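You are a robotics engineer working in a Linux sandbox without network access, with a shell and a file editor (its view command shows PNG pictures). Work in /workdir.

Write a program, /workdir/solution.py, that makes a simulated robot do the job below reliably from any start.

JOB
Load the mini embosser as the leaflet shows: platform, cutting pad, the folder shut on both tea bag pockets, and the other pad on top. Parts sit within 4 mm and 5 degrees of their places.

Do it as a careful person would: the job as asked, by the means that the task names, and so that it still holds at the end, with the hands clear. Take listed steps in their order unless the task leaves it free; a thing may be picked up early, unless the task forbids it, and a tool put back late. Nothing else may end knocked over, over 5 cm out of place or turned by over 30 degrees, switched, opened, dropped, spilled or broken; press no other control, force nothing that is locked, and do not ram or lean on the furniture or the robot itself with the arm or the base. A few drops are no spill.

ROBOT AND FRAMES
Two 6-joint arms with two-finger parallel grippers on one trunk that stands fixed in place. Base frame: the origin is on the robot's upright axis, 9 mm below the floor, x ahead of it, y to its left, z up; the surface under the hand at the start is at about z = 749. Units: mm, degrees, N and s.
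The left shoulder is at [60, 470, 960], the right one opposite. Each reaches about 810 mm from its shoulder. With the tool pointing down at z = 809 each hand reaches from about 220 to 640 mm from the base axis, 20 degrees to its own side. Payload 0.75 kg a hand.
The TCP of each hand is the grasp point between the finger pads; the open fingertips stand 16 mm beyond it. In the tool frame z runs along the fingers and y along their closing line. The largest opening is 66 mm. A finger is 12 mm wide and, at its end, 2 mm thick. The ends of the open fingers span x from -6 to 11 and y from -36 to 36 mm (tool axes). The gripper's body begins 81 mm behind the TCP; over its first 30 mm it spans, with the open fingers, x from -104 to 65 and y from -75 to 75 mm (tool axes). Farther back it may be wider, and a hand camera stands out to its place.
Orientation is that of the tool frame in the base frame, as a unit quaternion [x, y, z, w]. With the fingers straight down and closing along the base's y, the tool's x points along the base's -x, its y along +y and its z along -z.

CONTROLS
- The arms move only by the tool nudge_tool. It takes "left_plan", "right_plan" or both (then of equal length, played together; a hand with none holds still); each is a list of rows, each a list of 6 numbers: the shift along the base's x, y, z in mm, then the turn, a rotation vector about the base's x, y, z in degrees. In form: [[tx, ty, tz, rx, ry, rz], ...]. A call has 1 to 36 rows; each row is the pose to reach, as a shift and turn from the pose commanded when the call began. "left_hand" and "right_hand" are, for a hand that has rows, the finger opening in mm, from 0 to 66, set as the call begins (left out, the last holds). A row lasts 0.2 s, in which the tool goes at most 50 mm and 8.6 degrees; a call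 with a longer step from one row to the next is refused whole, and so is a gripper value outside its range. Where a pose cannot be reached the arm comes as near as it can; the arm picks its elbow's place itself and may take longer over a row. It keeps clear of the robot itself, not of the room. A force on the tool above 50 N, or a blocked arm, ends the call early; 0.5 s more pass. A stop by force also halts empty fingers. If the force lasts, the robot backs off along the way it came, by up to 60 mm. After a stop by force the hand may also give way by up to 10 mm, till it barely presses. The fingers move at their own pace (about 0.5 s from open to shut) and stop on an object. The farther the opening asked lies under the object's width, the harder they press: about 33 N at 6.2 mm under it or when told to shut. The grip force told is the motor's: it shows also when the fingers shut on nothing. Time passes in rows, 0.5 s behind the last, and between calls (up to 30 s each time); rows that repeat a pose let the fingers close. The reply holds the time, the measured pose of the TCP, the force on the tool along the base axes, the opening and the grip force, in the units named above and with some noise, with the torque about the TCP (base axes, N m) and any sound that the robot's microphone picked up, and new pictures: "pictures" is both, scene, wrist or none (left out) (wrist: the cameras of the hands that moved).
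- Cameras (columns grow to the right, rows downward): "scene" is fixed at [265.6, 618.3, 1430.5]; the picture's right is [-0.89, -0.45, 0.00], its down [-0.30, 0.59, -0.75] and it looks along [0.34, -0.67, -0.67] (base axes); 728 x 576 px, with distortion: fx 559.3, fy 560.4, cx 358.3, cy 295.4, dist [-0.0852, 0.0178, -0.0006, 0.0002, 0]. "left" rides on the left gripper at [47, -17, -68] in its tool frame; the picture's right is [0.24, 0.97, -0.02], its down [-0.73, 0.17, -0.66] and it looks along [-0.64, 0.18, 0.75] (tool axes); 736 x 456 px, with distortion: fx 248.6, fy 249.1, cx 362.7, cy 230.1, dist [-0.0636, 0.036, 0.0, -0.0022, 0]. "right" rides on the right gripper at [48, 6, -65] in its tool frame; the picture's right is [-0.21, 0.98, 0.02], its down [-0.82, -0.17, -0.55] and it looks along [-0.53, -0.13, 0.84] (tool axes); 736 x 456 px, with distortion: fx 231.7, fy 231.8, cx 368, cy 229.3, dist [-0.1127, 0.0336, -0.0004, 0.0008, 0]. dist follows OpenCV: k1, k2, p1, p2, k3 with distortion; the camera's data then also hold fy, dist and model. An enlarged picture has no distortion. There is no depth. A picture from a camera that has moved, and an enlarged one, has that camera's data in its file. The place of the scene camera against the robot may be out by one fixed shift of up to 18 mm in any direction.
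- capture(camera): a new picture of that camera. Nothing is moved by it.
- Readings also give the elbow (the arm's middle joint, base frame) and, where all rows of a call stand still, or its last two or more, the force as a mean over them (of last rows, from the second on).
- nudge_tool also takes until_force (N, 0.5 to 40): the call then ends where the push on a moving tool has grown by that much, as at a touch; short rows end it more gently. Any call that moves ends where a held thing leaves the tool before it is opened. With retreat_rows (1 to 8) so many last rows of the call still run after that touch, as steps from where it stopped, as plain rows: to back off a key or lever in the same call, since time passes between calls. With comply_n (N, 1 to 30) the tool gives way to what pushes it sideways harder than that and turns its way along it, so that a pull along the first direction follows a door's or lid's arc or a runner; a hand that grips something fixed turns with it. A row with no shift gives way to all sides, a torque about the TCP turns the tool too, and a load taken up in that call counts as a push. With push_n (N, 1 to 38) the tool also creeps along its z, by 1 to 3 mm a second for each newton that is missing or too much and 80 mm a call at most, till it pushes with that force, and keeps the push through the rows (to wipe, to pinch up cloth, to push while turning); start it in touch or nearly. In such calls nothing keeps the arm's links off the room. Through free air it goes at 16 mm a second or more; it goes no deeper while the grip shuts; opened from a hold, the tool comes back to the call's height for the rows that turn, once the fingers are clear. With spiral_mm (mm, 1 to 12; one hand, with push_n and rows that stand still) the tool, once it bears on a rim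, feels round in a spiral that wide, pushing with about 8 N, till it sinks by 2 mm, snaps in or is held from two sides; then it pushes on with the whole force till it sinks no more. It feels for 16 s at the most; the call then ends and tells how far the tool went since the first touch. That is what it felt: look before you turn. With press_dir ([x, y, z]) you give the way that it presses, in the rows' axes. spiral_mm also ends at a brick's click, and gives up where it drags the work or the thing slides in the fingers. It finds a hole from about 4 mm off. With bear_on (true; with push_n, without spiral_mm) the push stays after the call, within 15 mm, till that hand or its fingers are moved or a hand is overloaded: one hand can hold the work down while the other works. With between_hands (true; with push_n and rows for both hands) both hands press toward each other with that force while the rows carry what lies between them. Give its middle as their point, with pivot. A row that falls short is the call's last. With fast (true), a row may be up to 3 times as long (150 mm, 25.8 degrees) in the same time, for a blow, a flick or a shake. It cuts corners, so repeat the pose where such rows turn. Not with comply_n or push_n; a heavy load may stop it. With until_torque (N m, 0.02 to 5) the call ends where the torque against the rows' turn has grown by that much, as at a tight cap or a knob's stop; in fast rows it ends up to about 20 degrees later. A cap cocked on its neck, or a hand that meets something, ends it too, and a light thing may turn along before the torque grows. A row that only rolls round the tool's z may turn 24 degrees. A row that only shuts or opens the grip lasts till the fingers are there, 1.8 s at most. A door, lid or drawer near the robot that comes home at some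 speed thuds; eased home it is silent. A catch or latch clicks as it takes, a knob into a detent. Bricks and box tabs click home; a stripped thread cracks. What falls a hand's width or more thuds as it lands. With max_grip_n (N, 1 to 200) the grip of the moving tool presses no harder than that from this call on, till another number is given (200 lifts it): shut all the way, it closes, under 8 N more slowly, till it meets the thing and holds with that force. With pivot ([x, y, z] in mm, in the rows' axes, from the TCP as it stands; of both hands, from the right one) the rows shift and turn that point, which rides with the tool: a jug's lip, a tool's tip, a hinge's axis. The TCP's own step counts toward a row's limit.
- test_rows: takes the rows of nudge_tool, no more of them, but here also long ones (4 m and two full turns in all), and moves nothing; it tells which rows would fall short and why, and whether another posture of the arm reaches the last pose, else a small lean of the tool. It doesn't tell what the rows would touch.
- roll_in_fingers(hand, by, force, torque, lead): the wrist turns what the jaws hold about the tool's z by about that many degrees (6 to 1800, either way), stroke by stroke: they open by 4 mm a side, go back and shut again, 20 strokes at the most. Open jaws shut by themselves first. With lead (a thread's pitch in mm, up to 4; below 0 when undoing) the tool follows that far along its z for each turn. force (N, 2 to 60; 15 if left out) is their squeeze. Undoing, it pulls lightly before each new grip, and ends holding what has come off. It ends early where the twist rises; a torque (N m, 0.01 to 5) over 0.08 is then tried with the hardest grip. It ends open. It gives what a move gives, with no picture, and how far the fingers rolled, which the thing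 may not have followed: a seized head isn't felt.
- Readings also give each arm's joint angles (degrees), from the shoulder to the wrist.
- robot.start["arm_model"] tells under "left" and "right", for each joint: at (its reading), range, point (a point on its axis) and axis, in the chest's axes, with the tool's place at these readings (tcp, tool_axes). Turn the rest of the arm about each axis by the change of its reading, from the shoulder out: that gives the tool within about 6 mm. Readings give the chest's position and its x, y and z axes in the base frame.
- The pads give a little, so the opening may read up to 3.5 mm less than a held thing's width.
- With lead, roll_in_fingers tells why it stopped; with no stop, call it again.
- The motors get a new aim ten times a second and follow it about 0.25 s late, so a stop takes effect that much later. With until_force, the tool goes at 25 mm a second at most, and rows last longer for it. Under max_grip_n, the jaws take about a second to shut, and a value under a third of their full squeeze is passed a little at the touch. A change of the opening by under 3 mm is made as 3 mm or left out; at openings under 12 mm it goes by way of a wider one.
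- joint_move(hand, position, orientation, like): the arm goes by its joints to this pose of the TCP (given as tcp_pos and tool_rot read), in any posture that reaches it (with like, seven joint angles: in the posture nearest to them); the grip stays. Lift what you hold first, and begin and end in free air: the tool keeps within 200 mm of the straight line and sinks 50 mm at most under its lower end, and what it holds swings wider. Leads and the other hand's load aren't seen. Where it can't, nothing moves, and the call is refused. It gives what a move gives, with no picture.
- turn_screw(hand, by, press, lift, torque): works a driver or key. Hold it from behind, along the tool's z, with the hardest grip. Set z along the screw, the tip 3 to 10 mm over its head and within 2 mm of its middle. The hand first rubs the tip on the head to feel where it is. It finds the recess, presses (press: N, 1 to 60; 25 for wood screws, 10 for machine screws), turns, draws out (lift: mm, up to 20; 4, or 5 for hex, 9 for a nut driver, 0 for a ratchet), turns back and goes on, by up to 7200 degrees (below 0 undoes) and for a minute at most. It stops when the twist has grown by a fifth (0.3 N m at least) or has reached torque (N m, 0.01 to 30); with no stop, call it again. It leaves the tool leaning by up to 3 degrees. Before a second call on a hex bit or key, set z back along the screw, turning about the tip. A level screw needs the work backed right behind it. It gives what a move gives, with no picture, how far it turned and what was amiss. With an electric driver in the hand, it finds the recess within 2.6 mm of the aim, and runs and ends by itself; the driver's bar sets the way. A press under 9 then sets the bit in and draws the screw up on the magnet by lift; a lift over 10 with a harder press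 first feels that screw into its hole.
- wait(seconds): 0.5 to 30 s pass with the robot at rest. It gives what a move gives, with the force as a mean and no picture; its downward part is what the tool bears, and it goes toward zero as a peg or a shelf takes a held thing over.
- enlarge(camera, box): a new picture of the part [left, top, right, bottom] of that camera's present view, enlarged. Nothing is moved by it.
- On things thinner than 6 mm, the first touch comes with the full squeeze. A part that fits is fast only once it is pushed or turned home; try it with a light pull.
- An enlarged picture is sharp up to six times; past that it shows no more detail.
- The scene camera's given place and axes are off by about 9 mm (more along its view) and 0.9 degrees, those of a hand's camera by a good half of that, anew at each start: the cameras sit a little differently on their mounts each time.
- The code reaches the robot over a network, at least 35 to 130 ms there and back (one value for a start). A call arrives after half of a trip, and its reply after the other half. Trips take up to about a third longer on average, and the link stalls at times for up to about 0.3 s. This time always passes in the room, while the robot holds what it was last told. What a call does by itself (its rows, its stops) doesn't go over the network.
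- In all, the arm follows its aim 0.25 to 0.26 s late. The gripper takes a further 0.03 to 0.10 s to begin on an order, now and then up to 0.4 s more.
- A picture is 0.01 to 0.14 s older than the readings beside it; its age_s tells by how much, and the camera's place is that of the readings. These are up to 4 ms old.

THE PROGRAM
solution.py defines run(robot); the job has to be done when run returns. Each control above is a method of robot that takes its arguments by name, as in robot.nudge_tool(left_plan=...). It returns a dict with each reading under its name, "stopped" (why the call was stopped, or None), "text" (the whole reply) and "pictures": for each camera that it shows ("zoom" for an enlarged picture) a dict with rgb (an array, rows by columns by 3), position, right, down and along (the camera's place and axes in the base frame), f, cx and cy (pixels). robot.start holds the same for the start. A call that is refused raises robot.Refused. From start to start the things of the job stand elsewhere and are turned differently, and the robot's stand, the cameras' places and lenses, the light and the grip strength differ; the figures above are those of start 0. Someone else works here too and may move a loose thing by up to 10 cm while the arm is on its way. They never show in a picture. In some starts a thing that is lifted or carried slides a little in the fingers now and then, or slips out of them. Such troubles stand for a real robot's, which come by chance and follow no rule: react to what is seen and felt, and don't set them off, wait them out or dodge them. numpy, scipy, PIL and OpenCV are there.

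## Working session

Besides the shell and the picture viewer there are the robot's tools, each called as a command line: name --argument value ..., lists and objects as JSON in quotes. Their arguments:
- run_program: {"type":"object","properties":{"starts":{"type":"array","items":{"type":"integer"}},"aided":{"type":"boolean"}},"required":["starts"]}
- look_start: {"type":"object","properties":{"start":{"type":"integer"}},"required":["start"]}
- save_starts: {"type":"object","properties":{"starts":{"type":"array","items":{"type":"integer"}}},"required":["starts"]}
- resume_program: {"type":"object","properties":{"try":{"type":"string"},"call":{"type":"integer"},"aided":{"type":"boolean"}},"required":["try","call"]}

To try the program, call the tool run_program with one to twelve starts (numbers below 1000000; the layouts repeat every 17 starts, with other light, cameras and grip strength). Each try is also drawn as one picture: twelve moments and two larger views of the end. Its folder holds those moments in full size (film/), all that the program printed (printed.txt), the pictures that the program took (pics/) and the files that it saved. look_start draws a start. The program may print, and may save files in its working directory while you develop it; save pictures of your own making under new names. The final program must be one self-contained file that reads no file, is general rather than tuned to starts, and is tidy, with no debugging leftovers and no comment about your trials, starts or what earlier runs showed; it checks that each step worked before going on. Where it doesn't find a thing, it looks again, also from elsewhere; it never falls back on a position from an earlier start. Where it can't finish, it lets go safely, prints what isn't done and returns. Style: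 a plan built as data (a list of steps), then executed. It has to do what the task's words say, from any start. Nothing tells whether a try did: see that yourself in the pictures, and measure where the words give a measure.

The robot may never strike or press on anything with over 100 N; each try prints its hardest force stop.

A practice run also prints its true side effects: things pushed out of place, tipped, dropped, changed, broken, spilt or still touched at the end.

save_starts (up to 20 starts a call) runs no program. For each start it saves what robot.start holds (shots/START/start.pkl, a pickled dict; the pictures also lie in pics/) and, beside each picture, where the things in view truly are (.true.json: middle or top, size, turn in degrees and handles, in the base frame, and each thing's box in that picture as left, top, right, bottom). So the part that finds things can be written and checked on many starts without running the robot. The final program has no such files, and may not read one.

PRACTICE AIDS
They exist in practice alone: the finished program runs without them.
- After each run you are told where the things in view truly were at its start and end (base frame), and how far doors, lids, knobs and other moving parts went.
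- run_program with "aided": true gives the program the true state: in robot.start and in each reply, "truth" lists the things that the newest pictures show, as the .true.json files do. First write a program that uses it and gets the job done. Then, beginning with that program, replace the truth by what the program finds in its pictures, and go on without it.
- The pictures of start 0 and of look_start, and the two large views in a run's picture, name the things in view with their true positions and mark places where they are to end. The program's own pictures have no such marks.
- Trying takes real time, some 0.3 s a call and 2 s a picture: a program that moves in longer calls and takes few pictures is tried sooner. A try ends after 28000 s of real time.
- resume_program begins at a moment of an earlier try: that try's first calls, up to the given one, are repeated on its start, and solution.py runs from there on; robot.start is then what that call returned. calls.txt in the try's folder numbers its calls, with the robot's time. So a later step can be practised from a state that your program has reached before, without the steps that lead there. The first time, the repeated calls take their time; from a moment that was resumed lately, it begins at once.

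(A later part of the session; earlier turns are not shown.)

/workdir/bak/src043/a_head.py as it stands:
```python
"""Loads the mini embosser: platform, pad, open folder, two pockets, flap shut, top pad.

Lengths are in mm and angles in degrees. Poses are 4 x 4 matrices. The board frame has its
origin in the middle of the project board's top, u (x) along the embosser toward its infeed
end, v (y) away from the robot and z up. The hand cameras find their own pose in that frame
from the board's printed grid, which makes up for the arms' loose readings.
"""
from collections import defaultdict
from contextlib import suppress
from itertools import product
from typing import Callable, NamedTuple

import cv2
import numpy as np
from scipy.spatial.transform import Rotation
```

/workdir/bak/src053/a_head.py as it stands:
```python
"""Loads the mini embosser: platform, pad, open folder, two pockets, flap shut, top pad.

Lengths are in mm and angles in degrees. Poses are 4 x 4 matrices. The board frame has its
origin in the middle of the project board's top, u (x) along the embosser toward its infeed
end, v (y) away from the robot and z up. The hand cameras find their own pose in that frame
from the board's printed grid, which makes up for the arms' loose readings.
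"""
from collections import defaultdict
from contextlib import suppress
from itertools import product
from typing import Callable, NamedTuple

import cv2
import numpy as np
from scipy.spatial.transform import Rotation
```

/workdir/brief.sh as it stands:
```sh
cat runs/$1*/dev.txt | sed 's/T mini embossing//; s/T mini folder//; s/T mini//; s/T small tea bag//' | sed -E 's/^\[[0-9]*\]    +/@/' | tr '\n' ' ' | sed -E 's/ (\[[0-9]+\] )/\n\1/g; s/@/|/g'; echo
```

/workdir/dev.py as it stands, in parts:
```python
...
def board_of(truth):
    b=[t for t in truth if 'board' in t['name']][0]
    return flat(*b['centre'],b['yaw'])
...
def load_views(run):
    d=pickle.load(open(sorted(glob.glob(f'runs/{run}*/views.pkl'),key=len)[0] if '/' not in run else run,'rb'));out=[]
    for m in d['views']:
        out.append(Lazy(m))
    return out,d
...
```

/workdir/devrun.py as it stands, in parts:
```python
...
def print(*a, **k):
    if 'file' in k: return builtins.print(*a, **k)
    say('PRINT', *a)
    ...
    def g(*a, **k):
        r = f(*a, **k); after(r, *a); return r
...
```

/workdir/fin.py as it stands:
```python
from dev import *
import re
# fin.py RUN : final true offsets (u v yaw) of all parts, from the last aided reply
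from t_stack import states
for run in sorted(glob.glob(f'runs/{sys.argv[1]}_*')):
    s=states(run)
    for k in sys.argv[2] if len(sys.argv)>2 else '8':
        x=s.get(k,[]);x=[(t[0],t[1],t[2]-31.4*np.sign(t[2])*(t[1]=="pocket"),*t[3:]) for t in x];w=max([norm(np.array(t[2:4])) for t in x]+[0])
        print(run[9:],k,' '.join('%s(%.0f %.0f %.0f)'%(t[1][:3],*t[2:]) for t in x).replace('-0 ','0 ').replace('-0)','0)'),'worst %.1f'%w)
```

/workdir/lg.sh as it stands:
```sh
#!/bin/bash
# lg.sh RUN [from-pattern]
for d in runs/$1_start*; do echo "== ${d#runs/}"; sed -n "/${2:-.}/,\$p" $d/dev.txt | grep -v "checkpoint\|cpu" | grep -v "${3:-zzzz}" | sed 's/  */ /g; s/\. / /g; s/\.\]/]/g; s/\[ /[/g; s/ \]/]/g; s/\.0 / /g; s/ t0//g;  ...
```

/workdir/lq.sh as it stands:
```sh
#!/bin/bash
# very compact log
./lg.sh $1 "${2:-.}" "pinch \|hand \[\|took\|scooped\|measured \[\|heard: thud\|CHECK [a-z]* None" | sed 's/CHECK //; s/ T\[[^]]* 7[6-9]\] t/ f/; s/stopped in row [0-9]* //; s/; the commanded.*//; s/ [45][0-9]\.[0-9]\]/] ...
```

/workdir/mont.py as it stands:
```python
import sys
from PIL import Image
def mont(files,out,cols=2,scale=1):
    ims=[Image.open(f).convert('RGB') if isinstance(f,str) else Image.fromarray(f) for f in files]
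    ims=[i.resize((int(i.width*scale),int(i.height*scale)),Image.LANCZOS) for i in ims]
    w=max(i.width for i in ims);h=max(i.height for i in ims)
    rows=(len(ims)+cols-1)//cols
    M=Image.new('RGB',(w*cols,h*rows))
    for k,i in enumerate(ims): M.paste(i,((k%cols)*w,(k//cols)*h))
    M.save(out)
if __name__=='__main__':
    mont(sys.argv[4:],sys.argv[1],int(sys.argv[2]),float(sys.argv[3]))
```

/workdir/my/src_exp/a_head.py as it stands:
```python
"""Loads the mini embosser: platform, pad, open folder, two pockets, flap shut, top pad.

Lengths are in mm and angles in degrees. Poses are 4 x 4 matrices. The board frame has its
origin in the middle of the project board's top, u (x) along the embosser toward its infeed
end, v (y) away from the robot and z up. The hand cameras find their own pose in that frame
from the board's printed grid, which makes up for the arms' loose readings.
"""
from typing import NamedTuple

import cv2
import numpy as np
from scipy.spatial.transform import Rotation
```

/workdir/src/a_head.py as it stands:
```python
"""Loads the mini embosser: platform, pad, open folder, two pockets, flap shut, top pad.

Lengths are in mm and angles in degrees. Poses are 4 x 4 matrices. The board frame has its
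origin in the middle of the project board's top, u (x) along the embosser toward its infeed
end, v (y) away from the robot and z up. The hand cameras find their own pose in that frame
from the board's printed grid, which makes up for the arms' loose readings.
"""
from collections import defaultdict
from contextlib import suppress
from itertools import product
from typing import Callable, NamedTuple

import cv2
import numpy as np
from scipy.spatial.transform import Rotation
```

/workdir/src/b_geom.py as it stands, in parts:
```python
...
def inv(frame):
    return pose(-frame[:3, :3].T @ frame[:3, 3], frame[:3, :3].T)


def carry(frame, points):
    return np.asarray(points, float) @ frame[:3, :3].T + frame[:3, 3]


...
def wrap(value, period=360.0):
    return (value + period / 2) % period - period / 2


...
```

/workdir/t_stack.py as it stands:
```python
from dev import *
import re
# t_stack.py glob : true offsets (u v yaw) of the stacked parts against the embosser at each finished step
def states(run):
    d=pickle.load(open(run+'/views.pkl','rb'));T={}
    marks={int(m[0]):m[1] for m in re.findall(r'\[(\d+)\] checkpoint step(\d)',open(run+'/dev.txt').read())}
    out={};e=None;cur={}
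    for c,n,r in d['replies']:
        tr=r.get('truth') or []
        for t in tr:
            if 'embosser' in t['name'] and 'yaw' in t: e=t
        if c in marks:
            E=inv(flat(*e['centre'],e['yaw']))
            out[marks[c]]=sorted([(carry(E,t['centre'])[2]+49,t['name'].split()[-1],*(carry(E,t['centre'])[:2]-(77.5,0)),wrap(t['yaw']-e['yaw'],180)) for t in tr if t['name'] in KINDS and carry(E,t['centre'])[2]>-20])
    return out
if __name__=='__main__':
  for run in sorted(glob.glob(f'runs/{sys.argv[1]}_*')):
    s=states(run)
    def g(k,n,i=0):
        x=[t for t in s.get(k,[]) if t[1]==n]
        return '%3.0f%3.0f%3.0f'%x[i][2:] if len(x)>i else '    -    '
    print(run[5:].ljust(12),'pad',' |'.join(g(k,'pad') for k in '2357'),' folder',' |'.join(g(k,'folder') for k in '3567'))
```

run_program --starts '[31,32,33,34,35,36,37,38,39,40,41,42]' --aided true

```text
start 31: the program ran to its end; ended at 991 s after 293 calls; force stops 0; side effects: mini folder on the floor; picture: runs/054_start31/film.png
truly, at the start (base frame, mm): mini platform middle [557.0, -350.0, 751.0], turned 80.0 degrees; mini cutting pad middle [452.0, -316.0, 756.0], turned -97.0 degrees; mini embossing folder middle [378.0, 143.0, 757.0], turned 99.0 degrees; small tea bag pocket middle [370.0, -11.0, 755.0], turned -91.0 degrees; small tea bag pocket middle [358.0, -126.0, 755.0], turned -99.0 degrees; mini cutting pad middle [350.0, -306.0, 756.0], turned -95.0 degrees; mini folder flap middle [322.0, 134.0, 757.0], turned to 180.0 degrees (shut 0.0, open 180.0); mini crank middle [535.0, -11.0, 810.0], turned to -0.0 degrees (shut 0.0, open 360.0); grey project board middle [472.0, -97.0, 744.0], turned -96.0 degrees; mini embosser middle [553.0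, -43.0, 793.0], turned -96.0 degrees; mini roller middle [555.0, -20.0, 763.0], turned to -0.0 degrees (shut 0.0, open 360.0); leaflet middle [757.0, -172.0, 865.0], turned -98.0 degrees
truly, at the end (base frame, mm): 
truly, parts that move: mini folder flap turns from 0 (shut) to 180 (open) degrees: 180 at the start, 180 to 180 on the way, 180 at the end; mini crank turns from 0 (shut) to 360 (open) degrees: -0 at the start, -0 to -0 on the way, -0 at the end; mini roller turns from 0 (shut) to 360 (open) degrees: -0 at the start, -0 to -0 on the way, -0 at the end

start 32: the program ran to its end; ended at 1388 s after 481 calls; force stops 0; side effects: none; picture: runs/054_start32/film.png
truly, at the start (base frame, mm): mini platform middle [622.0, -311.0, 757.0], turned -168.0 degrees; mini cutting pad middle [475.0, -256.0, 762.0], turned -90.0 degrees; mini embossing folder middle [347.0, 195.0, 763.0], turned 106.0 degrees; small tea bag pocket middle [358.0, 37.0, 761.0], turned -84.0 degrees; small tea bag pocket middle [360.0, -78.0, 761.0], turned -92.0 degrees; mini cutting pad middle [372.0, -258.0, 762.0], turned -88.0 degrees; mini folder flap middle [293.0, 179.0, 763.0], turned to 180.0 degrees (shut 0.0, open 180.0); grey project board middle [469.0, -36.0, 750.0], turned -89.0 degrees; mini crank middle [522.0, 56.0, 816.0], turned to -0.0 degrees (shut 0.0, open 360.0); mini embosser middle [543.0, 27.0, 799.0], turned -89.0 degrees; mini roller middle [543.0, 50.0, 769.0], turned to -0.0 degrees (shut 0.0, open 360.0)
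truly, at the end (base frame, mm): mini platform middle [545.0, -51.0, 787.0], turned -89.0 degrees; mini cutting pad middle [541.0, -51.0, 795.0], turned -89.0 degrees; mini embossing folder middle [543.0, -51.0, 801.0], turned -89.0 degrees; small tea bag pocket middle [549.0, -20.0, 803.0], turned -89.0 degrees; small tea bag pocket middle [545.0, -82.0, 803.0], turned -89.0 degrees; mini cutting pad middle [544.0, -51.0, 798.0], turned -89.0 degrees; mini folder flap middle [543.0, -51.0, 804.0], turned to -0.0 degrees (shut 0.0, open 180.0); grey project board middle [469.0, -37.0, 750.0], turned -89.0 degrees; mini crank middle [521.0, 56.0, 816.0], turned to -0.3 degrees (shut 0.0, open 360.0); mini embosser middle [543.0, 27.0, 799.0], turned -89.0 degrees; leaflet middle [773.0, -14.0, 871.0], turned -80.0 degrees
truly, parts that move: mini folder flap turns from 0 (shut) to 180 (open) degrees: 180 at the start, -0 to 180 on the way, -0 at the end; mini crank turns from 0 (shut) to 360 (open) degrees: -0 at the start, -0.3 to -0 on the way, -0.3 at the end; mini roller turns from 0 (shut) to 360 (open) degrees: -0 at the start, -0.3 to -0 on the way, -0.3 at the end

start 33: the program ran to its end; ended at 485 s after 210 calls; force stops 0; side effects: none; picture: runs/054_start33/film.png
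truly, at the start (base frame, mm): mini platform middle [385.0, -124.0, 761.0], turned 94.0 degrees; mini cutting pad middle [414.0, -296.0, 765.0], turned -91.0 degrees; mini embossing folder middle [298.0, 160.0, 767.0], turned -93.0 degrees; small tea bag pocket middle [301.0, -1.0, 764.0], turned -85.0 degrees; small tea bag pocket middle [301.0, -116.0, 764.0], turned -93.0 degrees; mini cutting pad middle [311.0, -296.0, 765.0], turned -89.0 degrees; mini crank middle [464.0, 16.0, 820.0], turned to -0.0 degrees (shut 0.0, open 360.0); mini folder flap middle [355.0, 157.0, 767.0], turned to 180.0 degrees (shut 0.0, open 180.0); mini embosser middle [486.0, -13.0, 803.0], turned -90.0 degrees; grey project board middle [411.0, -76.0, 754.0], turned -90.0 degrees; leaflet middle [701.0, -3.0, 874.0], turned -87.0 degrees
truly, at the end (base frame, mm): mini platform middle [486.0, -90.0, 791.0], turned -90.0 degrees; mini cutting pad middle [485.0, -90.0, 799.0], turned -90.0 degrees; mini embossing folder middle [485.0, -90.0, 801.0], turned -92.0 degrees; small tea bag pocket middle [487.0, -58.0, 803.0], turned -90.0 degrees; small tea bag pocket middle [485.0, -122.0, 803.0], turned -90.0 degrees; mini cutting pad middle [485.0, -89.0, 808.0], turned -90.0 degrees; mini folder flap middle [485.0, -90.0, 805.0], turned to -0.0 degrees (shut 0.0, open 180.0); grey project board middle [411.0, -76.0, 754.0], turned -90.0 degrees; mini crank middle [464.0, 16.0, 820.0], turned to -0.1 degrees (shut 0.0, open 360.0); mini embosser middle [486.0, -13.0, 803.0], turned -90.0 degrees; mini roller middle [486.0, 9.0, 773.0], turned to -0.1 degrees (shut 0.0, open 360.0); leaflet middle [701.0, -3.0, 874.0], turned -87.0 degrees
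truly, parts that move: mini crank turns from 0 (shut) to 360 (open) degrees: -0 at the start, -0.1 to -0 on the way, -0.1 at the end; mini folder flap turns from 0 (shut) to 180 (open) degrees: 180 at the start, -0 to 180 on the way, -0 at the end; mini roller turns from 0 (shut) to 360 (open) degrees: -0 at the start, -0.1 to -0 on the way, -0.1 at the end

start 34: the program ran to its end; ended at 813 s after 366 calls; force stops 0; side effects: none; picture: runs/054_start34/film.png
truly, at the start (base frame, mm): mini platform middle [603.0, -328.0, 768.0], turned 96.0 degrees; mini cutting pad middle [505.0, -263.0, 772.0], turned -89.0 degrees; mini embossing folder middle [374.0, 188.0, 774.0], turned 93.0 degrees; small tea bag pocket middle [384.0, 29.0, 771.0], turned -83.0 degrees; small tea bag pocket middle [387.0, -86.0, 771.0], turned -91.0 degrees; mini cutting pad middle [402.0, -266.0, 772.0], turned -88.0 degrees; mini folder flap middle [317.0, 185.0, 774.0], turned to 180.0 degrees (shut 0.0, open 180.0); mini crank middle [548.0, 50.0, 827.0], turned to -0.0 degrees (shut 0.0, open 360.0); mini embosser middle [570.0, 21.0, 810.0], turned -88.0 degrees; grey project board middle [496.0, -43.0, 761.0], turned -88.0 degrees; mini roller middle [569.0, 44.0, 780.0], turned to -0.0 degrees (shut 0.0, open 360.0)
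truly, at the end (base frame, mm): mini platform middle [571.0, -56.0, 798.0], turned -88.0 degrees; mini cutting pad middle [571.0, -56.0, 806.0], turned -88.0 degrees; mini embossing folder middle [570.0, -59.0, 808.0], turned -90.0 degrees; small tea bag pocket middle [569.0, -27.0, 810.0], turned -93.0 degrees; small tea bag pocket middle [569.0, -88.0, 810.0], turned -87.0 degrees; mini cutting pad middle [571.0, -59.0, 815.0], turned -88.0 degrees; mini folder flap middle [570.0, -59.0, 812.0], turned to -0.0 degrees (shut 0.0, open 180.0); grey project board middle [496.0, -43.0, 761.0], turned -88.0 degrees; mini crank middle [548.0, 50.0, 827.0], turned to -0.3 degrees (shut 0.0, open 360.0); mini embosser middle [570.0, 21.0, 810.0], turned -88.0 degrees
truly, parts that move: mini folder flap turns from 0 (shut) to 180 (open) degrees: 180 at the start, -0 to 180 on the way, -0 at the end; mini crank turns from 0 (shut) to 360 (open) degrees: -0 at the start, -0.3 to -0 on the way, -0.3 at the end; mini roller turns from 0 (shut) to 360 (open) degrees: -0 at the start, -0.3 to -0 on the way, -0.3 at the end

start 35: the program ran to its end; ended at 504 s after 216 calls; force stops 0; side effects: none; picture: runs/054_start35/film.png
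truly, at the start (base frame, mm): mini platform middle [488.0, -397.0, 752.0], turned -93.0 degrees; mini cutting pad middle [387.0, -361.0, 757.0], turned -94.0 degrees; mini embossing folder middle [292.0, 102.0, 758.0], turned -89.0 degrees; small tea bag pocket middle [291.0, -60.0, 756.0], turned -88.0 degrees; small tea bag pocket middle [284.0, -175.0, 756.0], turned -96.0 degrees; mini cutting pad middle [284.0, -355.0, 757.0], turned -92.0 degrees; mini crank middle [455.0, -53.0, 811.0], turned to -0.0 degrees (shut 0.0, open 360.0); mini folder flap middle [349.0, 103.0, 758.0], turned to 180.0 degrees (shut 0.0, open 180.0); mini embosser middle [475.0, -83.0, 794.0], turned -93.0 degrees; mini roller middle [476.0, -61.0, 764.0], turned to -0.0 degrees (shut 0.0, open 360.0); grey project board middle [396.0, -141.0, 745.0], turned -93.0 degrees
truly, at the end (base frame, mm): mini platform middle [469.0, -160.0, 782.0], turned -93.0 degrees; mini cutting pad middle [469.0, -159.0, 799.0], turned -93.0 degrees; mini embossing folder middle [470.0, -158.0, 793.0], turned -92.0 degrees; small tea bag pocket middle [469.0, -128.0, 794.0], turned -93.0 degrees; small tea bag pocket middle [467.0, -192.0, 794.0], turned -96.0 degrees; mini cutting pad middle [469.0, -159.0, 790.0], turned -93.0 degrees; mini folder flap middle [470.0, -158.0, 796.0], turned to -0.0 degrees (shut 0.0, open 180.0); grey project board middle [396.0, -141.0, 745.0], turned -93.0 degrees; mini crank middle [455.0, -53.0, 811.0], turned to -0.2 degrees (shut 0.0, open 360.0); mini embosser middle [475.0, -83.0, 794.0], turned -93.0 degrees; mini roller middle [476.0, -60.0, 764.0], turned to -0.2 degrees (shut 0.0, open 360.0)
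truly, parts that move: mini crank turns from 0 (shut) to 360 (open) degrees: -0 at the start, -0.2 to -0 on the way, -0.2 at the end; mini folder flap turns from 0 (shut) to 180 (open) degrees: 180 at the start, -0 to 180 on the way, -0 at the end; mini roller turns from 0 (shut) to 360 (open) degrees: -0 at the start, -0.2 to -0 on the way, -0.2 at the end

start 36: the program ran to its end; ended at 531 s after 247 calls; force stops 0; side effects: none; picture: runs/054_start36/film.png
truly, at the start (base frame, mm): mini platform middle [612.0, -231.0, 758.0], turned 86.0 degrees; mini cutting pad middle [499.0, -276.0, 763.0], turned -84.0 degrees; mini embossing folder middle [332.0, 167.0, 764.0], turned 94.0 degrees; small tea bag pocket middle [353.0, 5.0, 762.0], turned -78.0 degrees; small tea bag pocket middle [366.0, -110.0, 762.0], turned -86.0 degrees; mini cutting pad middle [397.0, -287.0, 763.0], turned -82.0 degrees; mini folder flap middle [275.0, 163.0, 764.0], turned to 180.0 degrees (shut 0.0, open 180.0); mini crank middle [514.0, 40.0, 818.0], turned to -0.0 degrees (shut 0.0, open 360.0); grey project board middle [471.0, -57.0, 751.0], turned -83.0 degrees; mini embosser middle [538.0, 13.0, 800.0], turned -83.0 degrees; mini roller middle [536.0, 36.0, 771.0], turned to -0.0 degrees (shut 0.0, open 360.0)
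truly, at the end (base frame, mm): mini platform middle [547.0, -63.0, 788.0], turned -83.0 degrees; mini cutting pad middle [547.0, -63.0, 796.0], turned -83.0 degrees; mini embossing folder middle [546.0, -64.0, 799.0], turned -83.0 degrees; small tea bag pocket middle [544.0, -34.0, 801.0], turned -83.0 degrees; small tea bag pocket middle [549.0, -95.0, 801.0], turned -83.0 degrees; mini cutting pad middle [547.0, -63.0, 805.0], turned -83.0 degrees; mini folder flap middle [546.0, -64.0, 803.0], turned to -0.0 degrees (shut 0.0, open 180.0); grey project board middle [471.0, -57.0, 751.0], turned -83.0 degrees; mini crank middle [514.0, 40.0, 818.0], turned to -0.1 degrees (shut 0.0, open 360.0); mini embosser middle [538.0, 13.0, 800.0], turned -83.0 degrees; leaflet middle [745.0, -4.0, 872.0], turned -81.0 degrees
truly, parts that move: mini folder flap turns from 0 (shut) to 180 (open) degrees: 180 at the start, -0 to 180 on the way, -0 at the end; mini crank turns from 0 (shut) to 360 (open) degrees: -0 at the start, -0.1 to -0 on the way, -0.1 at the end; mini roller turns from 0 (shut) to 360 (open) degrees: -0 at the start, -0.1 to -0 on the way, -0.1 at the end

start 37: the program ran to its end; ended at 493 s after 214 calls; force stops 0; side effects: none; picture: runs/054_start37/film.png
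truly, at the start (base frame, mm): mini platform middle [569.0, -313.0, 755.0], turned 99.0 degrees; mini cutting pad middle [479.0, -320.0, 760.0], turned -88.0 degrees; mini embossing folder middle [339.0, 125.0, 761.0], turned 92.0 degrees; small tea bag pocket middle [349.0, -32.0, 759.0], turned -82.0 degrees; small tea bag pocket middle [356.0, -147.0, 759.0], turned -90.0 degrees; mini cutting pad middle [376.0, -326.0, 760.0], turned -86.0 degrees; mini folder flap middle [282.0, 123.0, 761.0], turned to 180.0 degrees (shut 0.0, open 180.0); mini crank middle [512.0, -6.0, 814.0], turned to -0.0 degrees (shut 0.0, open 360.0); mini embosser middle [535.0, -34.0, 797.0], turned -87.0 degrees; mini roller middle [533.0, -12.0, 767.0], turned to -0.0 degrees (shut 0.0, open 360.0); grey project board middle [463.0, -101.0, 748.0], turned -87.0 degrees
truly, at the end (base frame, mm): mini platform middle [539.0, -112.0, 785.0], turned -87.0 degrees; mini cutting pad middle [539.0, -111.0, 793.0], turned -87.0 degrees; mini embossing folder middle [539.0, -111.0, 796.0], turned -87.0 degrees; small tea bag pocket middle [538.0, -79.0, 797.0], turned -88.0 degrees; small tea bag pocket middle [541.0, -141.0, 797.0], turned -85.0 degrees; mini cutting pad middle [539.0, -111.0, 802.0], turned -86.0 degrees; mini folder flap middle [539.0, -111.0, 799.0], turned to -0.0 degrees (shut 0.0, open 180.0); grey project board middle [463.0, -101.0, 748.0], turned -87.0 degrees; mini crank middle [512.0, -6.0, 814.0], turned to -0.1 degrees (shut 0.0, open 360.0); mini embosser middle [535.0, -34.0, 797.0], turned -87.0 degrees; mini roller middle [533.0, -12.0, 767.0], turned to -0.1 degrees (shut 0.0, open 360.0)
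truly, parts that move: mini folder flap turns from 0 (shut) to 180 (open) degrees: 180 at the start, -0 to 180 on the way, -0 at the end; mini crank turns from 0 (shut) to 360 (open) degrees: -0 at the start, -0.1 to -0 on the way, -0.1 at the end; mini roller turns from 0 (shut) to 360 (open) degrees: -0 at the start, -0.1 to -0 on the way, -0.1 at the end

start 38: the program ran to its end; ended at 510 s after 222 calls; force stops 0; side effects: none; picture: runs/054_start38/film.png
truly, at the start (base frame, mm): mini platform middle [594.0, -383.0, 761.0], turned -80.0 degrees; mini cutting pad middle [470.0, -317.0, 766.0], turned -90.0 degrees; mini embossing folder middle [346.0, 137.0, 767.0], turned 103.0 degrees; small tea bag pocket middle [352.0, -24.0, 765.0], turned -84.0 degrees; small tea bag pocket middle [354.0, -139.0, 765.0], turned -92.0 degrees; mini cutting pad middle [367.0, -319.0, 766.0], turned -88.0 degrees; mini crank middle [515.0, -4.0, 820.0], turned to -0.0 degrees (shut 0.0, open 360.0); mini folder flap middle [291.0, 124.0, 767.0], turned to 180.0 degrees (shut 0.0, open 180.0); mini embosser middle [537.0, -33.0, 803.0], turned -89.0 degrees; mini roller middle [536.0, -10.0, 773.0], turned to -0.0 degrees (shut 0.0, open 360.0); grey project board middle [463.0, -97.0, 754.0], turned -89.0 degrees
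truly, at the end (base frame, mm): mini platform middle [538.0, -111.0, 791.0], turned -89.0 degrees; mini cutting pad middle [538.0, -108.0, 799.0], turned -88.0 degrees; mini embossing folder middle [538.0, -110.0, 802.0], turned -90.0 degrees; small tea bag pocket middle [539.0, -77.0, 803.0], turned -90.0 degrees; small tea bag pocket middle [541.0, -140.0, 803.0], turned -88.0 degrees; mini cutting pad middle [538.0, -110.0, 808.0], turned -89.0 degrees; mini folder flap middle [538.0, -110.0, 805.0], turned to -0.0 degrees (shut 0.0, open 180.0); grey project board middle [463.0, -97.0, 754.0], turned -89.0 degrees; mini crank middle [515.0, -4.0, 820.0], turned to -0.1 degrees (shut 0.0, open 360.0); mini embosser middle [537.0, -33.0, 803.0], turned -89.0 degrees; mini roller middle [536.0, -10.0, 773.0], turned to -0.1 degrees (shut 0.0, open 360.0); leaflet middle [769.0, -90.0, 875.0], turned -96.0 degrees
truly, parts that move: mini crank turns from 0 (shut) to 360 (open) degrees: -0 at the start, -0.1 to -0 on the way, -0.1 at the end; mini folder flap turns from 0 (shut) to 180 (open) degrees: 180 at the start, -0 to 180 on the way, -0 at the end; mini roller turns from 0 (shut) to 360 (open) degrees: -0 at the start, -0.1 to -0 on the way, -0.1 at the end

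start 39: the program ran to its end; ended at 503 s after 223 calls; force stops 0; side effects: none; picture: runs/054_start39/film.png
truly, at the start (base frame, mm): mini platform middle [443.0, -326.0, 750.0], turned -95.0 degrees; mini cutting pad middle [364.0, -317.0, 754.0], turned -93.0 degrees; mini embossing folder middle [259.0, 142.0, 756.0], turned -92.0 degrees; small tea bag pocket middle [260.0, -18.0, 753.0], turned -87.0 degrees; small tea bag pocket middle [257.0, -133.0, 753.0], turned -95.0 degrees; mini cutting pad middle [261.0, -314.0, 754.0], turned -91.0 degrees; mini crank middle [425.0, -7.0, 809.0], turned to -0.0 degrees (shut 0.0, open 360.0); mini embosser middle [445.0, -37.0, 792.0], turned -92.0 degrees; mini roller middle [445.0, -14.0, 762.0], turned to -0.0 degrees (shut 0.0, open 360.0); mini folder flap middle [316.0, 140.0, 756.0], turned to 180.0 degrees (shut 0.0, open 180.0); grey project board middle [368.0, -97.0, 743.0], turned -92.0 degrees; leaflet middle [664.0, -143.0, 863.0], turned -90.0 degrees
truly, at the end (base frame, mm): mini platform middle [443.0, -114.0, 780.0], turned -92.0 degrees; mini cutting pad middle [443.0, -113.0, 797.0], turned -91.0 degrees; mini embossing folder middle [441.0, -112.0, 790.0], turned -91.0 degrees; small tea bag pocket middle [442.0, -81.0, 792.0], turned -94.0 degrees; small tea bag pocket middle [437.0, -143.0, 792.0], turned -94.0 degrees; mini cutting pad middle [442.0, -112.0, 788.0], turned -91.0 degrees; mini folder flap middle [441.0, -112.0, 794.0], turned to -0.0 degrees (shut 0.0, open 180.0); grey project board middle [368.0, -97.0, 743.0], turned -92.0 degrees; mini crank middle [425.0, -7.0, 809.0], turned to -0.2 degrees (shut 0.0, open 360.0); mini embosser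 middle [445.0, -37.0, 792.0], turned -92.0 degrees; mini roller middle [445.0, -14.0, 762.0], turned to -0.2 degrees (shut 0.0, open 360.0); leaflet middle [664.0, -143.0, 863.0], turned -90.0 degrees
truly, parts that move: mini crank turns from 0 (shut) to 360 (open) degrees: -0 at the start, -0.2 to -0 on the way, -0.2 at the end; mini roller turns from 0 (shut) to 360 (open) degrees: -0 at the start, -0.2 to -0 on the way, -0.2 at the end; mini folder flap turns from 0 (shut) to 180 (open) degrees: 180 at the start, -0 to 180 on the way, -0 at the end

start 40: the program ran to its end; ended at 455 s after 205 calls; force stops 0; side effects: none; picture: runs/054_start40/film.png
truly, at the start (base frame, mm): mini platform middle [502.0, -410.0, 758.0], turned 81.0 degrees; mini cutting pad middle [417.0, -393.0, 763.0], turned -97.0 degrees; mini embossing folder middle [351.0, 73.0, 764.0], turned 84.0 degrees; small tea bag pocket middle [336.0, -88.0, 762.0], turned -91.0 degrees; small tea bag pocket middle [324.0, -202.0, 762.0], turned -99.0 degrees; mini cutting pad middle [315.0, -382.0, 763.0], turned -95.0 degrees; mini folder flap middle [295.0, 78.0, 764.0], turned to 180.0 degrees (shut 0.0, open 180.0); mini crank middle [501.0, -88.0, 817.0], turned to -0.0 degrees (shut 0.0, open 360.0); grey project board middle [437.0, -174.0, 751.0], turned -96.0 degrees; mini embosser middle [518.0, -120.0, 800.0], turned -96.0 degrees; mini roller middle [521.0, -97.0, 770.0], turned to -0.0 degrees (shut 0.0, open 360.0)
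truly, at the end (base frame, mm): mini platform middle [509.0, -196.0, 788.0], turned -96.0 degrees; mini cutting pad middle [509.0, -196.0, 805.0], turned -96.0 degrees; mini embossing folder middle [509.0, -195.0, 799.0], turned -97.0 degrees; small tea bag pocket middle [513.0, -163.0, 800.0], turned -96.0 degrees; small tea bag pocket middle [505.0, -226.0, 800.0], turned -97.0 degrees; mini cutting pad middle [509.0, -196.0, 796.0], turned -96.0 degrees; mini folder flap middle [509.0, -195.0, 802.0], turned to -0.0 degrees (shut 0.0, open 180.0); grey project board middle [437.0, -174.0, 751.0], turned -96.0 degrees; mini crank middle [501.0, -88.0, 817.0], turned to -0.1 degrees (shut 0.0, open 360.0); mini embosser middle [518.0, -120.0, 800.0], turned -96.0 degrees; mini roller middle [521.0, -97.0, 770.0], turned to -0.1 degrees (shut 0.0, open 360.0)
truly, parts that move: mini folder flap turns from 0 (shut) to 180 (open) degrees: 180 at the start, -0 to 180 on the way, -0 at the end; mini crank turns from 0 (shut) to 360 (open) degrees: -0 at the start, -0.1 to -0 on the way, -0.1 at the end; mini roller turns from 0 (shut) to 360 (open) degrees: -0 at the start, -0.1 to -0 on the way, -0.1 at the end

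start 41: the program ran to its end; ended at 580 s after 292 calls; force stops 0; side effects: none; picture: runs/054_start41/film.png
truly, at the start (base frame, mm): mini platform middle [566.0, -318.0, 758.0], turned 80.0 degrees; mini cutting pad middle [480.0, -308.0, 763.0], turned -93.0 degrees; mini embossing folder middle [379.0, 147.0, 765.0], turned 91.0 degrees; small tea bag pocket middle [378.0, -9.0, 762.0], turned -87.0 degrees; small tea bag pocket middle [374.0, -124.0, 762.0], turned -95.0 degrees; mini cutting pad middle [377.0, -304.0, 763.0], turned -91.0 degrees; mini folder flap middle [322.0, 147.0, 765.0], turned to 180.0 degrees (shut 0.0, open 180.0); mini crank middle [543.0, 2.0, 818.0], turned to -0.0 degrees (shut 0.0, open 360.0); mini embosser middle [563.0, -28.0, 800.0], turned -92.0 degrees; mini roller middle [563.0, -6.0, 771.0], turned to -0.0 degrees (shut 0.0, open 360.0); grey project board middle [485.0, -88.0, 751.0], turned -92.0 degrees
truly, at the end (base frame, mm): mini platform middle [559.0, -107.0, 788.0], turned -92.0 degrees; mini cutting pad middle [559.0, -106.0, 796.0], turned -94.0 degrees; mini embossing folder middle [558.0, -106.0, 799.0], turned -96.0 degrees; small tea bag pocket middle [560.0, -74.0, 801.0], turned -94.0 degrees; small tea bag pocket middle [558.0, -136.0, 801.0], turned -94.0 degrees; mini cutting pad middle [559.0, -105.0, 805.0], turned -90.0 degrees; mini folder flap middle [558.0, -106.0, 803.0], turned to -0.0 degrees (shut 0.0, open 180.0); grey project board middle [485.0, -88.0, 751.0], turned -92.0 degrees; mini crank middle [542.0, 2.0, 818.0], turned to -0.2 degrees (shut 0.0, open 360.0); mini embosser middle [562.0, -28.0, 800.0], turned -92.0 degrees; mini roller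 middle [563.0, -6.0, 771.0], turned to -0.2 degrees (shut 0.0, open 360.0)
truly, parts that move: mini folder flap turns from 0 (shut) to 180 (open) degrees: 180 at the start, -0 to 180 on the way, -0 at the end; mini crank turns from 0 (shut) to 360 (open) degrees: -0 at the start, -0.2 to -0 on the way, -0.2 at the end; mini roller turns from 0 (shut) to 360 (open) degrees: -0 at the start, -0.2 to -0 on the way, -0.2 at the end

start 42: the program ran to its end; ended at 863 s after 458 calls; force stops 0; side effects: none; picture: runs/054_start42/film.png
truly, at the start (base frame, mm): mini platform middle [656.0, -372.0, 762.0], turned -68.0 degrees; mini cutting pad middle [506.0, -302.0, 767.0], turned -89.0 degrees; mini embossing folder middle [368.0, 149.0, 769.0], turned -102.0 degrees; small tea bag pocket middle [383.0, -11.0, 766.0], turned -83.0 degrees; small tea bag pocket middle [387.0, -126.0, 766.0], turned -91.0 degrees; mini cutting pad middle [403.0, -306.0, 767.0], turned -87.0 degrees; mini folder flap middle [424.0, 137.0, 769.0], turned to 180.0 degrees (shut 0.0, open 180.0); mini crank middle [546.0, 11.0, 822.0], turned to -0.0 degrees (shut 0.0, open 360.0); mini embosser middle [568.0, -18.0, 805.0], turned -88.0 degrees; grey project board middle [495.0, -82.0, 756.0], turned -88.0 degrees; mini roller middle [567.0, 5.0, 775.0], turned to -0.0 degrees (shut 0.0, open 360.0)
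truly, at the end (base frame, mm): mini platform middle [570.0, -95.0, 792.0], turned -88.0 degrees; mini cutting pad middle [570.0, -95.0, 804.0], turned -88.0 degrees; mini embossing folder middle [460.0, -108.0, 757.0], turned -88.0 degrees; small tea bag pocket middle [399.0, -53.0, 762.0], turned -117.0 degrees; small tea bag pocket middle [428.0, -138.0, 758.0], turned -91.0 degrees; mini cutting pad middle [571.0, -107.0, 801.0], turned -88.0 degrees; mini folder flap middle [512.0, -106.0, 774.0], turned to 142.7 degrees (shut 0.0, open 180.0); grey project board middle [495.0, -83.0, 756.0], turned -88.0 degrees; mini crank middle [546.0, 11.0, 822.0], turned to -0.3 degrees (shut 0.0, open 360.0); mini embosser middle [568.0, -18.0, 805.0], turned -88.0 degrees; mini roller middle [567.0, 5.0, 775.0], turned to -0.3 degrees (shut 0.0, open 360.0); leaflet middle [809.0, -63.0, 876.0], turned -84.0 degrees
truly, parts that move: mini folder flap turns from 0 (shut) to 180 (open) degrees: 180 at the start, 11.4 to 180 on the way, 142.7 at the end; mini crank turns from 0 (shut) to 360 (open) degrees: -0 at the start, -0.3 to -0 on the way, -0.3 at the end; mini roller turns from 0 (shut) to 360 (open) degrees: -0 at the start, -0.3 to -0 on the way, -0.3 at the end
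```

```bash
cd /workdir; python3 fin.py 054 8 | grep pla; ./lq.sh 054 | grep "start3[124]\|start4[12]" | cut -c1-1500
```

```text
start33 8 pla(0 0 0) pad(0 -1 0) fol(0 -1 -2) poc(-1 1 0) poc(0 -1 0) pad(-2 -1 0) worst 1.8
start34 8 pla(-1 -2 0) pad(-1 -2 0) fol(2 -3 -2) poc(2 -3 -5) poc(0 -5 1) pad(2 -2 0) worst 4.8
start35 8 pla(0 -2 0) pad(-1 -2 0) fol(-2 -1 1) poc(-1 -4 0) poc(0 -2 -3) pad(-1 -2 0) worst 3.7
start36 8 pla(-1 0 0) pad(-1 0 0) fol(0 -1 0) poc(1 0 0) poc(0 -2 0) pad(-1 0 0) worst 2.3
start37 8 pla(1 0 0) pad(0 0 0) fol(0 0 0) poc(-1 1 -1) poc(-2 0 2) pad(0 0 1) worst 1.8
start38 8 pla(1 0 0) pad(-2 0 1) fol(0 0 -1) poc(-2 1 -1) poc(-2 2 1) pad(0 0 0) worst 2.8
start39 8 pla(0 1 0) pad(-2 0 1) fol(-2 -1 1) poc(-2 -1 -2) poc(-3 -4 -2) pad(-1 1 1) worst 5.1
start40 8 pla(-1 -1 0) pad(-1 -1 0) fol(-2 -1 -1) poc(-3 0 0) poc(-2 -2 -1) pad(-1 -1 0) worst 2.9
start41 8 pla(2 0 0) pad(1 0 -2) fol(1 -1 -4) poc(0 0 -2) poc(-1 0 -2) pad(0 0 2) worst 1.6
start42 8 pla(0 -1 0) pad(12 0 0) pad(0 -1 0) worst 11.6
== 054_start31|[59] platform [14.2 75.5] -0.3 T[242 111 22] 176 |[80] pad [15.5 76] 0 T[220 3 12] -1 |[102] P no folder is to be seen|[128] P no folder is to be seen|[154] P no folder is to be seen|[180] P no folder is to be seen|[206] P no folder is to be seen|[232] P no folder is to be seen|[258] P no folder is to be seen|[284] P no folder is to be seen|[292] P the open folder on the pad; the inner pocket in the folder; the outer |
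== 054_start32|[29] slid|[37] slid|[46] slid|[48] P the platform lies where it cannot be taken|[64] slid|[112] platform [15 74.5] 0.5 T[15 75] 0 |[134] pad None T[15 75] 0 |[156] pad [13.5 75] 0 T[16 75] 0 |[199] folder [15.5 76.1] 0 T[16 75] 0 T[17 103 81] t 86.8 |[220] pocket [-15.9 77.2] 1.5 T[-14 77] 1 T[17 101 81] t 86.8 |[244] pocket [44.2 74.5] 0.5 T[45 74] 0 T[17 100 81] t 86.9 |[253] slid|[255] pocket [49.2 75.4] 0.1 T[50 75] 0 T[20 101 81] t 86.9 |[264] slid|[266] pocket [45.4 76.8] -0.3 T[46 76] 0 T[16 104 81] t 86.9 |[276] flap [15.6 77.7] -3 T[16 74] t -0 |[297] P no pad is to be seen|[305] pad None T[16 75] 0 |[322] P no pad is to be seen|[330] pad None T[16 75] 0 |[347] P no pad is to be seen|[355] pad None T[16 75] 0 |[372] P no pad is to be seen|[380] pad None T[16 75] 0 |[397] P no pad is to be seen|[405] pad None T[16 75] 0 |[422] P no pad is to be seen|[430] pad None T[16 75] 0 |[447] P no pad is to be seen|[455] pad None T[16 75] 0 |[472] P no pad is to be seen|[480] pad None T[16 75] 0 |[480] P the other pad on top; the stack squared up.|
== 054_start34|[61] platform [15.1 74.3] 0.2 T[16 75] 0 |[73] P the fingers do not hold the pad|[83] pad None T[200 -1 10] -1 t2 |[107] pad [13.5 74] 0 T[16 75] 0 |[154] folder [15.5 75.6] 0 T[17 75] 0 f 91.4 |[179] pocket [-16.2 74.9] -6.7 T[-15 76] -7 f 91.4 |[187] slid|[189] pocket [-15.7 74.8] -5.4 T[-15 76] -6 f 91.4 |[195] slid|[197] pocket [-14.6 74] -4.8 T[-13 75] -5 f 91.4 |[203] slid|[205] pocket [-14.9 74.1] -4.6 T[-14 75] -5 f 91.4 |[211] slid|[213] pocket [-14.7 74.9] -4.4 T[-13 75] -5 f 91.4 |[220] slid|[222] pocket [-13.6 75.7] -4.1 T[-12 76] -5 f 91.4 |[248] pocket [47.2 76.4] 3.6 T[48 76] 3 f 91.4 |[254] slid|[256] pocket [47.1 75.1] 2.8 T[48 75] 3 f 91.4 |[266] flap [15.9 73.5] -0.8 T[19 72] t -0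 |[279] !! (right hand): the held thing left the tool|[279] P the right arm did not get there: (right hand): the held thing left the tool; the c|[289] pad None T[16 74] 0 |[302] !! (right hand): the held thing left the tool|[302] P the right arm did not get there: (right hand): the held thing left the tool; the c|[312] pad None T[16 74] 0 |[319] P the pad is no longer where it was|[327] pad None T[16 74] 0 |[352] pad [17 73.5] 0.8 T[19 73] 0 |[365] pad [17 76] -0.8 T[19 74] 0 T[19 73] -2 |
== 054_start41|[66] platform [13.9 75.1] 0.1 T[14 76] 0 |[90] pad [12 75] 0 T[13 76] 0 |[100] !! (right hand): the held thing left the tool|[100] P the right arm did not get there: (right hand): the held thing left the tool; the c|[110] pad [12.5 73.5] 0 T[13 74] 0 |[131] pad [16 74.5] -0.8 T[15 75] 0 |[169] folder [14 73.1] 0 T[14 74] 0 f 93.7 |[194] pocket [-17.4 73.2] 1.8 T[-18 73] 2 f 93.7 |[220] pocket [43.6 78.1] 3.6 T[43 79] 3 f 93.7 |[227] slid|[229] pocket [46.3 72.3] 1.5 T[46 73] 1 f 93.7 |[239] flap [16.4 70.3] 3.7 T[18 65] t -0 |[246] slid|[248] flap [14.9 71.7] -2.3 T[16 71] t -0 |[275] pad [14 75.5] 0 T[14 76] 0 |[291] pad [13.5 74.5] 2.3 T[14 75] 2 T[15 74] -4 |
== 054_start42|[84] platform [15.3 74] -0.2 T[16 75] 0 |[109] pad [14 74.5] 0.8 T[16 75] 0 |[146] folder [14 73.1] -1.5 T[15 74] -2 f 94.2 |[167] pocket [-14.6 70.4] 6.9 T[-14 71] 7 f 94.3 |[173] slid|[175] pocket [-16.3 73.5] 0.3 T[-15 74] 0 f 94.3 |[195] pocket [46.5 73.6] -0.3 T[47 73] 0 f 94.3 |[205] flap [74.2 40.4] -2.3 T[30 33] t 97.8 |[210] slid|[212] flap [-29.2 85] -13.5 T[24 32 26] t 119.7 |[218] slid|[220] flap [69.7 40.6] -1.5 T[24 31 26] t 119.9 |[227] slid|[229] flap [12.7 78.6] -1.5 T[24 31 26] t 121.5 |[261] pad [18.5 76.5] 0 T[16 76] 0 |[284] P the fingers do not hold the pad|[292] pad [18 76] 0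 T[16 76] 0 |[320] P the fingers do not hold the pad|[328] pad [18.5 76.5] 0 T[16 76] 0 |[350] P the fingers do not hold the pad|[358] pad [18.5 76] -0.8 T[16 76] 0 |[387] P the fingers do not hold the pad|[395] pad [18.5 76] -0.8 T[16 76] 0 |[412] P the fingers do not hold the pad|[420] pad [18 76] 0 T[16 76] 0 |[432] pad [18.5 74] 0.8 T[16 75] 0 T[25 -36 1] 0 |[449] P the fingers do not hold the pad|[457] pad [18 73.5] 0.8 T[16 75] 0 T[25 -36 1] 0 |
```

```bash
cd /workdir && cat > tf.py <<'E'
from dev import *
# tf.py RUN from to : folder + flap angle per call (only changes)
V,d=load_views(sys.argv[1]);b=[t for t in d['start']['truth'] if 'board' in t['name']][0];B=inv(board_of(d['start']['truth']));last=None
for c,n,r in d['replies']:
    if int(sys.argv[2])<=c<=int(sys.argv[3]) and 'right_opening' in r:
        f=[t for t in r['truth'] if 'embossing folder' in t['name']];g=[t for t in r['truth'] if 'flap' in t['name']]
        s=(round(r['right_opening']),)+((carry(B,f[0]['centre']).round().astype(int).tolist(),round(wrap(f[0]['yaw']-b['yaw'])),f[0]['tilt']) if f else ())+((round(g[0]['now']),) if g else ())
        if s!=last: print(c,*s,end=' ; ')
        last=s
print()
E
python3 tf.py 054_start41 219 248; python3 tf.py 054_start42 195 205; for s in 33 35 36 37 38 39 40; do c=$(grep -m1 "CHECK flap" runs/054_start$s/dev.txt | sed 's/\[\([0-9]*\)\].*/\1/'); python3 tf.py 054_start$s $((c-9)) $((c-2)); done; python3 tf.py 054_start31 0 102 | cut -c1-600
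```

```text
219 47 [14, 74, 48] 0 0 94 ; 220 66 [14, 74, 48] 0 0 94 ; 221 12 [14, 74, 48] 0 0 94 ; 224 12 [17, 72, 48] -2 0 94 ; 226 12 [17, 70, 48] -2 0 94 ; 227 12 [17, 69, 48] -2 0 94 ; 229 66 [17, 69, 48] -2 0 94 ; 231 44 [17, 69, 48] -2 0 94 ; 233 30 [17, 69, 48] -2 0 94 ; 234 22 [17, 69, 48] -2 0 94 ; 235 16 [17, 69, 48] -2 0 92 ; 236 16 [18, 65, 48] -4 0 0 ; 239 66 [18, 65, 48] -4 0 0 ; 240 12 [18, 65, 48] -4 0 0 ; 243 12 [16, 71, 48] -6 0 0 ; 248 66 [16, 71, 48] -6 0 0 ; 
195 66 [16, 72, 47] -1 0 94 ; 197 44 [16, 72, 47] -1 0 94 ; 199 30 [16, 72, 47] -1 0 94 ; 200 22 [15, 71, 47] -1 0 94 ; 201 16 [14, 68, 47] -3 0 91 ; 202 16 [16, 43, 47] -8 0 11 ; 203 16 [30, -1, 1] 0 0 98 ; 205 66 [30, -1, 1] 0 0 98 ; 
169 66 [15, 73, 47] 0 0 93 ; 170 44 [15, 73, 47] 0 0 93 ; 172 30 [15, 73, 47] 0 0 93 ; 173 22 [15, 70, 47] -2 0 88 ; 174 16 [15, 70, 47] -2 0 88 ; 175 16 [14, 68, 47] -3 0 0 ; 
161 66 [15, 74, 48] 0 0 92 ; 162 44 [15, 74, 48] 0 0 92 ; 164 30 [15, 74, 48] 0 0 92 ; 165 22 [15, 73, 48] -1 0 89 ; 166 16 [15, 73, 48] -1 0 88 ; 167 16 [15, 69, 48] -2 0 0 ; 
204 66 [16, 74, 48] 0 0 92 ; 205 44 [16, 74, 48] 0 0 92 ; 207 30 [16, 74, 48] 0 0 92 ; 208 22 [16, 73, 48] 0 0 90 ; 209 16 [16, 73, 48] 0 0 83 ; 210 16 [16, 73, 48] 0 0 0 ; 
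168 66 [14, 75, 48] 0 0 90 ; 169 44 [14, 75, 48] 0 0 90 ; 171 30 [14, 75, 48] 0 0 90 ; 172 22 [14, 75, 48] 0 0 90 ; 173 16 [14, 75, 48] 0 0 89 ; 174 16 [14, 73, 48] 0 0 0 ; 
151 66 [14, 76, 48] 0 0 94 ; 152 44 [14, 76, 48] 0 0 94 ; 154 30 [14, 76, 48] 0 0 94 ; 155 22 [14, 75, 48] -1 0 87 ; 156 16 [14, 75, 48] -1 0 87 ; 157 16 [14, 75, 48] -1 0 0 ; 
170 66 [12, 74, 47] 2 0 89 ; 171 44 [12, 74, 47] 2 0 89 ; 173 30 [12, 74, 47] 2 0 89 ; 174 22 [12, 74, 47] 2 0 89 ; 175 16 [12, 74, 47] 2 0 89 ; 176 16 [12, 71, 47] 1 0 0 ; 
160 66 [13, 75, 48] 0 0 94 ; 161 44 [13, 75, 48] 0 0 94 ; 163 30 [13, 75, 48] 0 0 94 ; 164 22 [13, 75, 48] 0 0 87 ; 165 16 [13, 75, 48] 0 0 87 ; 166 16 [13, 73, 48] -1 0 0 ; 
1 66 [-229, -119, 13] -165 0 180 ; 29 57 [-226, -155, 10] -169 21 180 ; 30 57 [-236, -284, -234] -173 107 ; 31 57 ; 38 66 ; 49 57 ; 56 66 ; 69 58 ; 77 66 ; 
```

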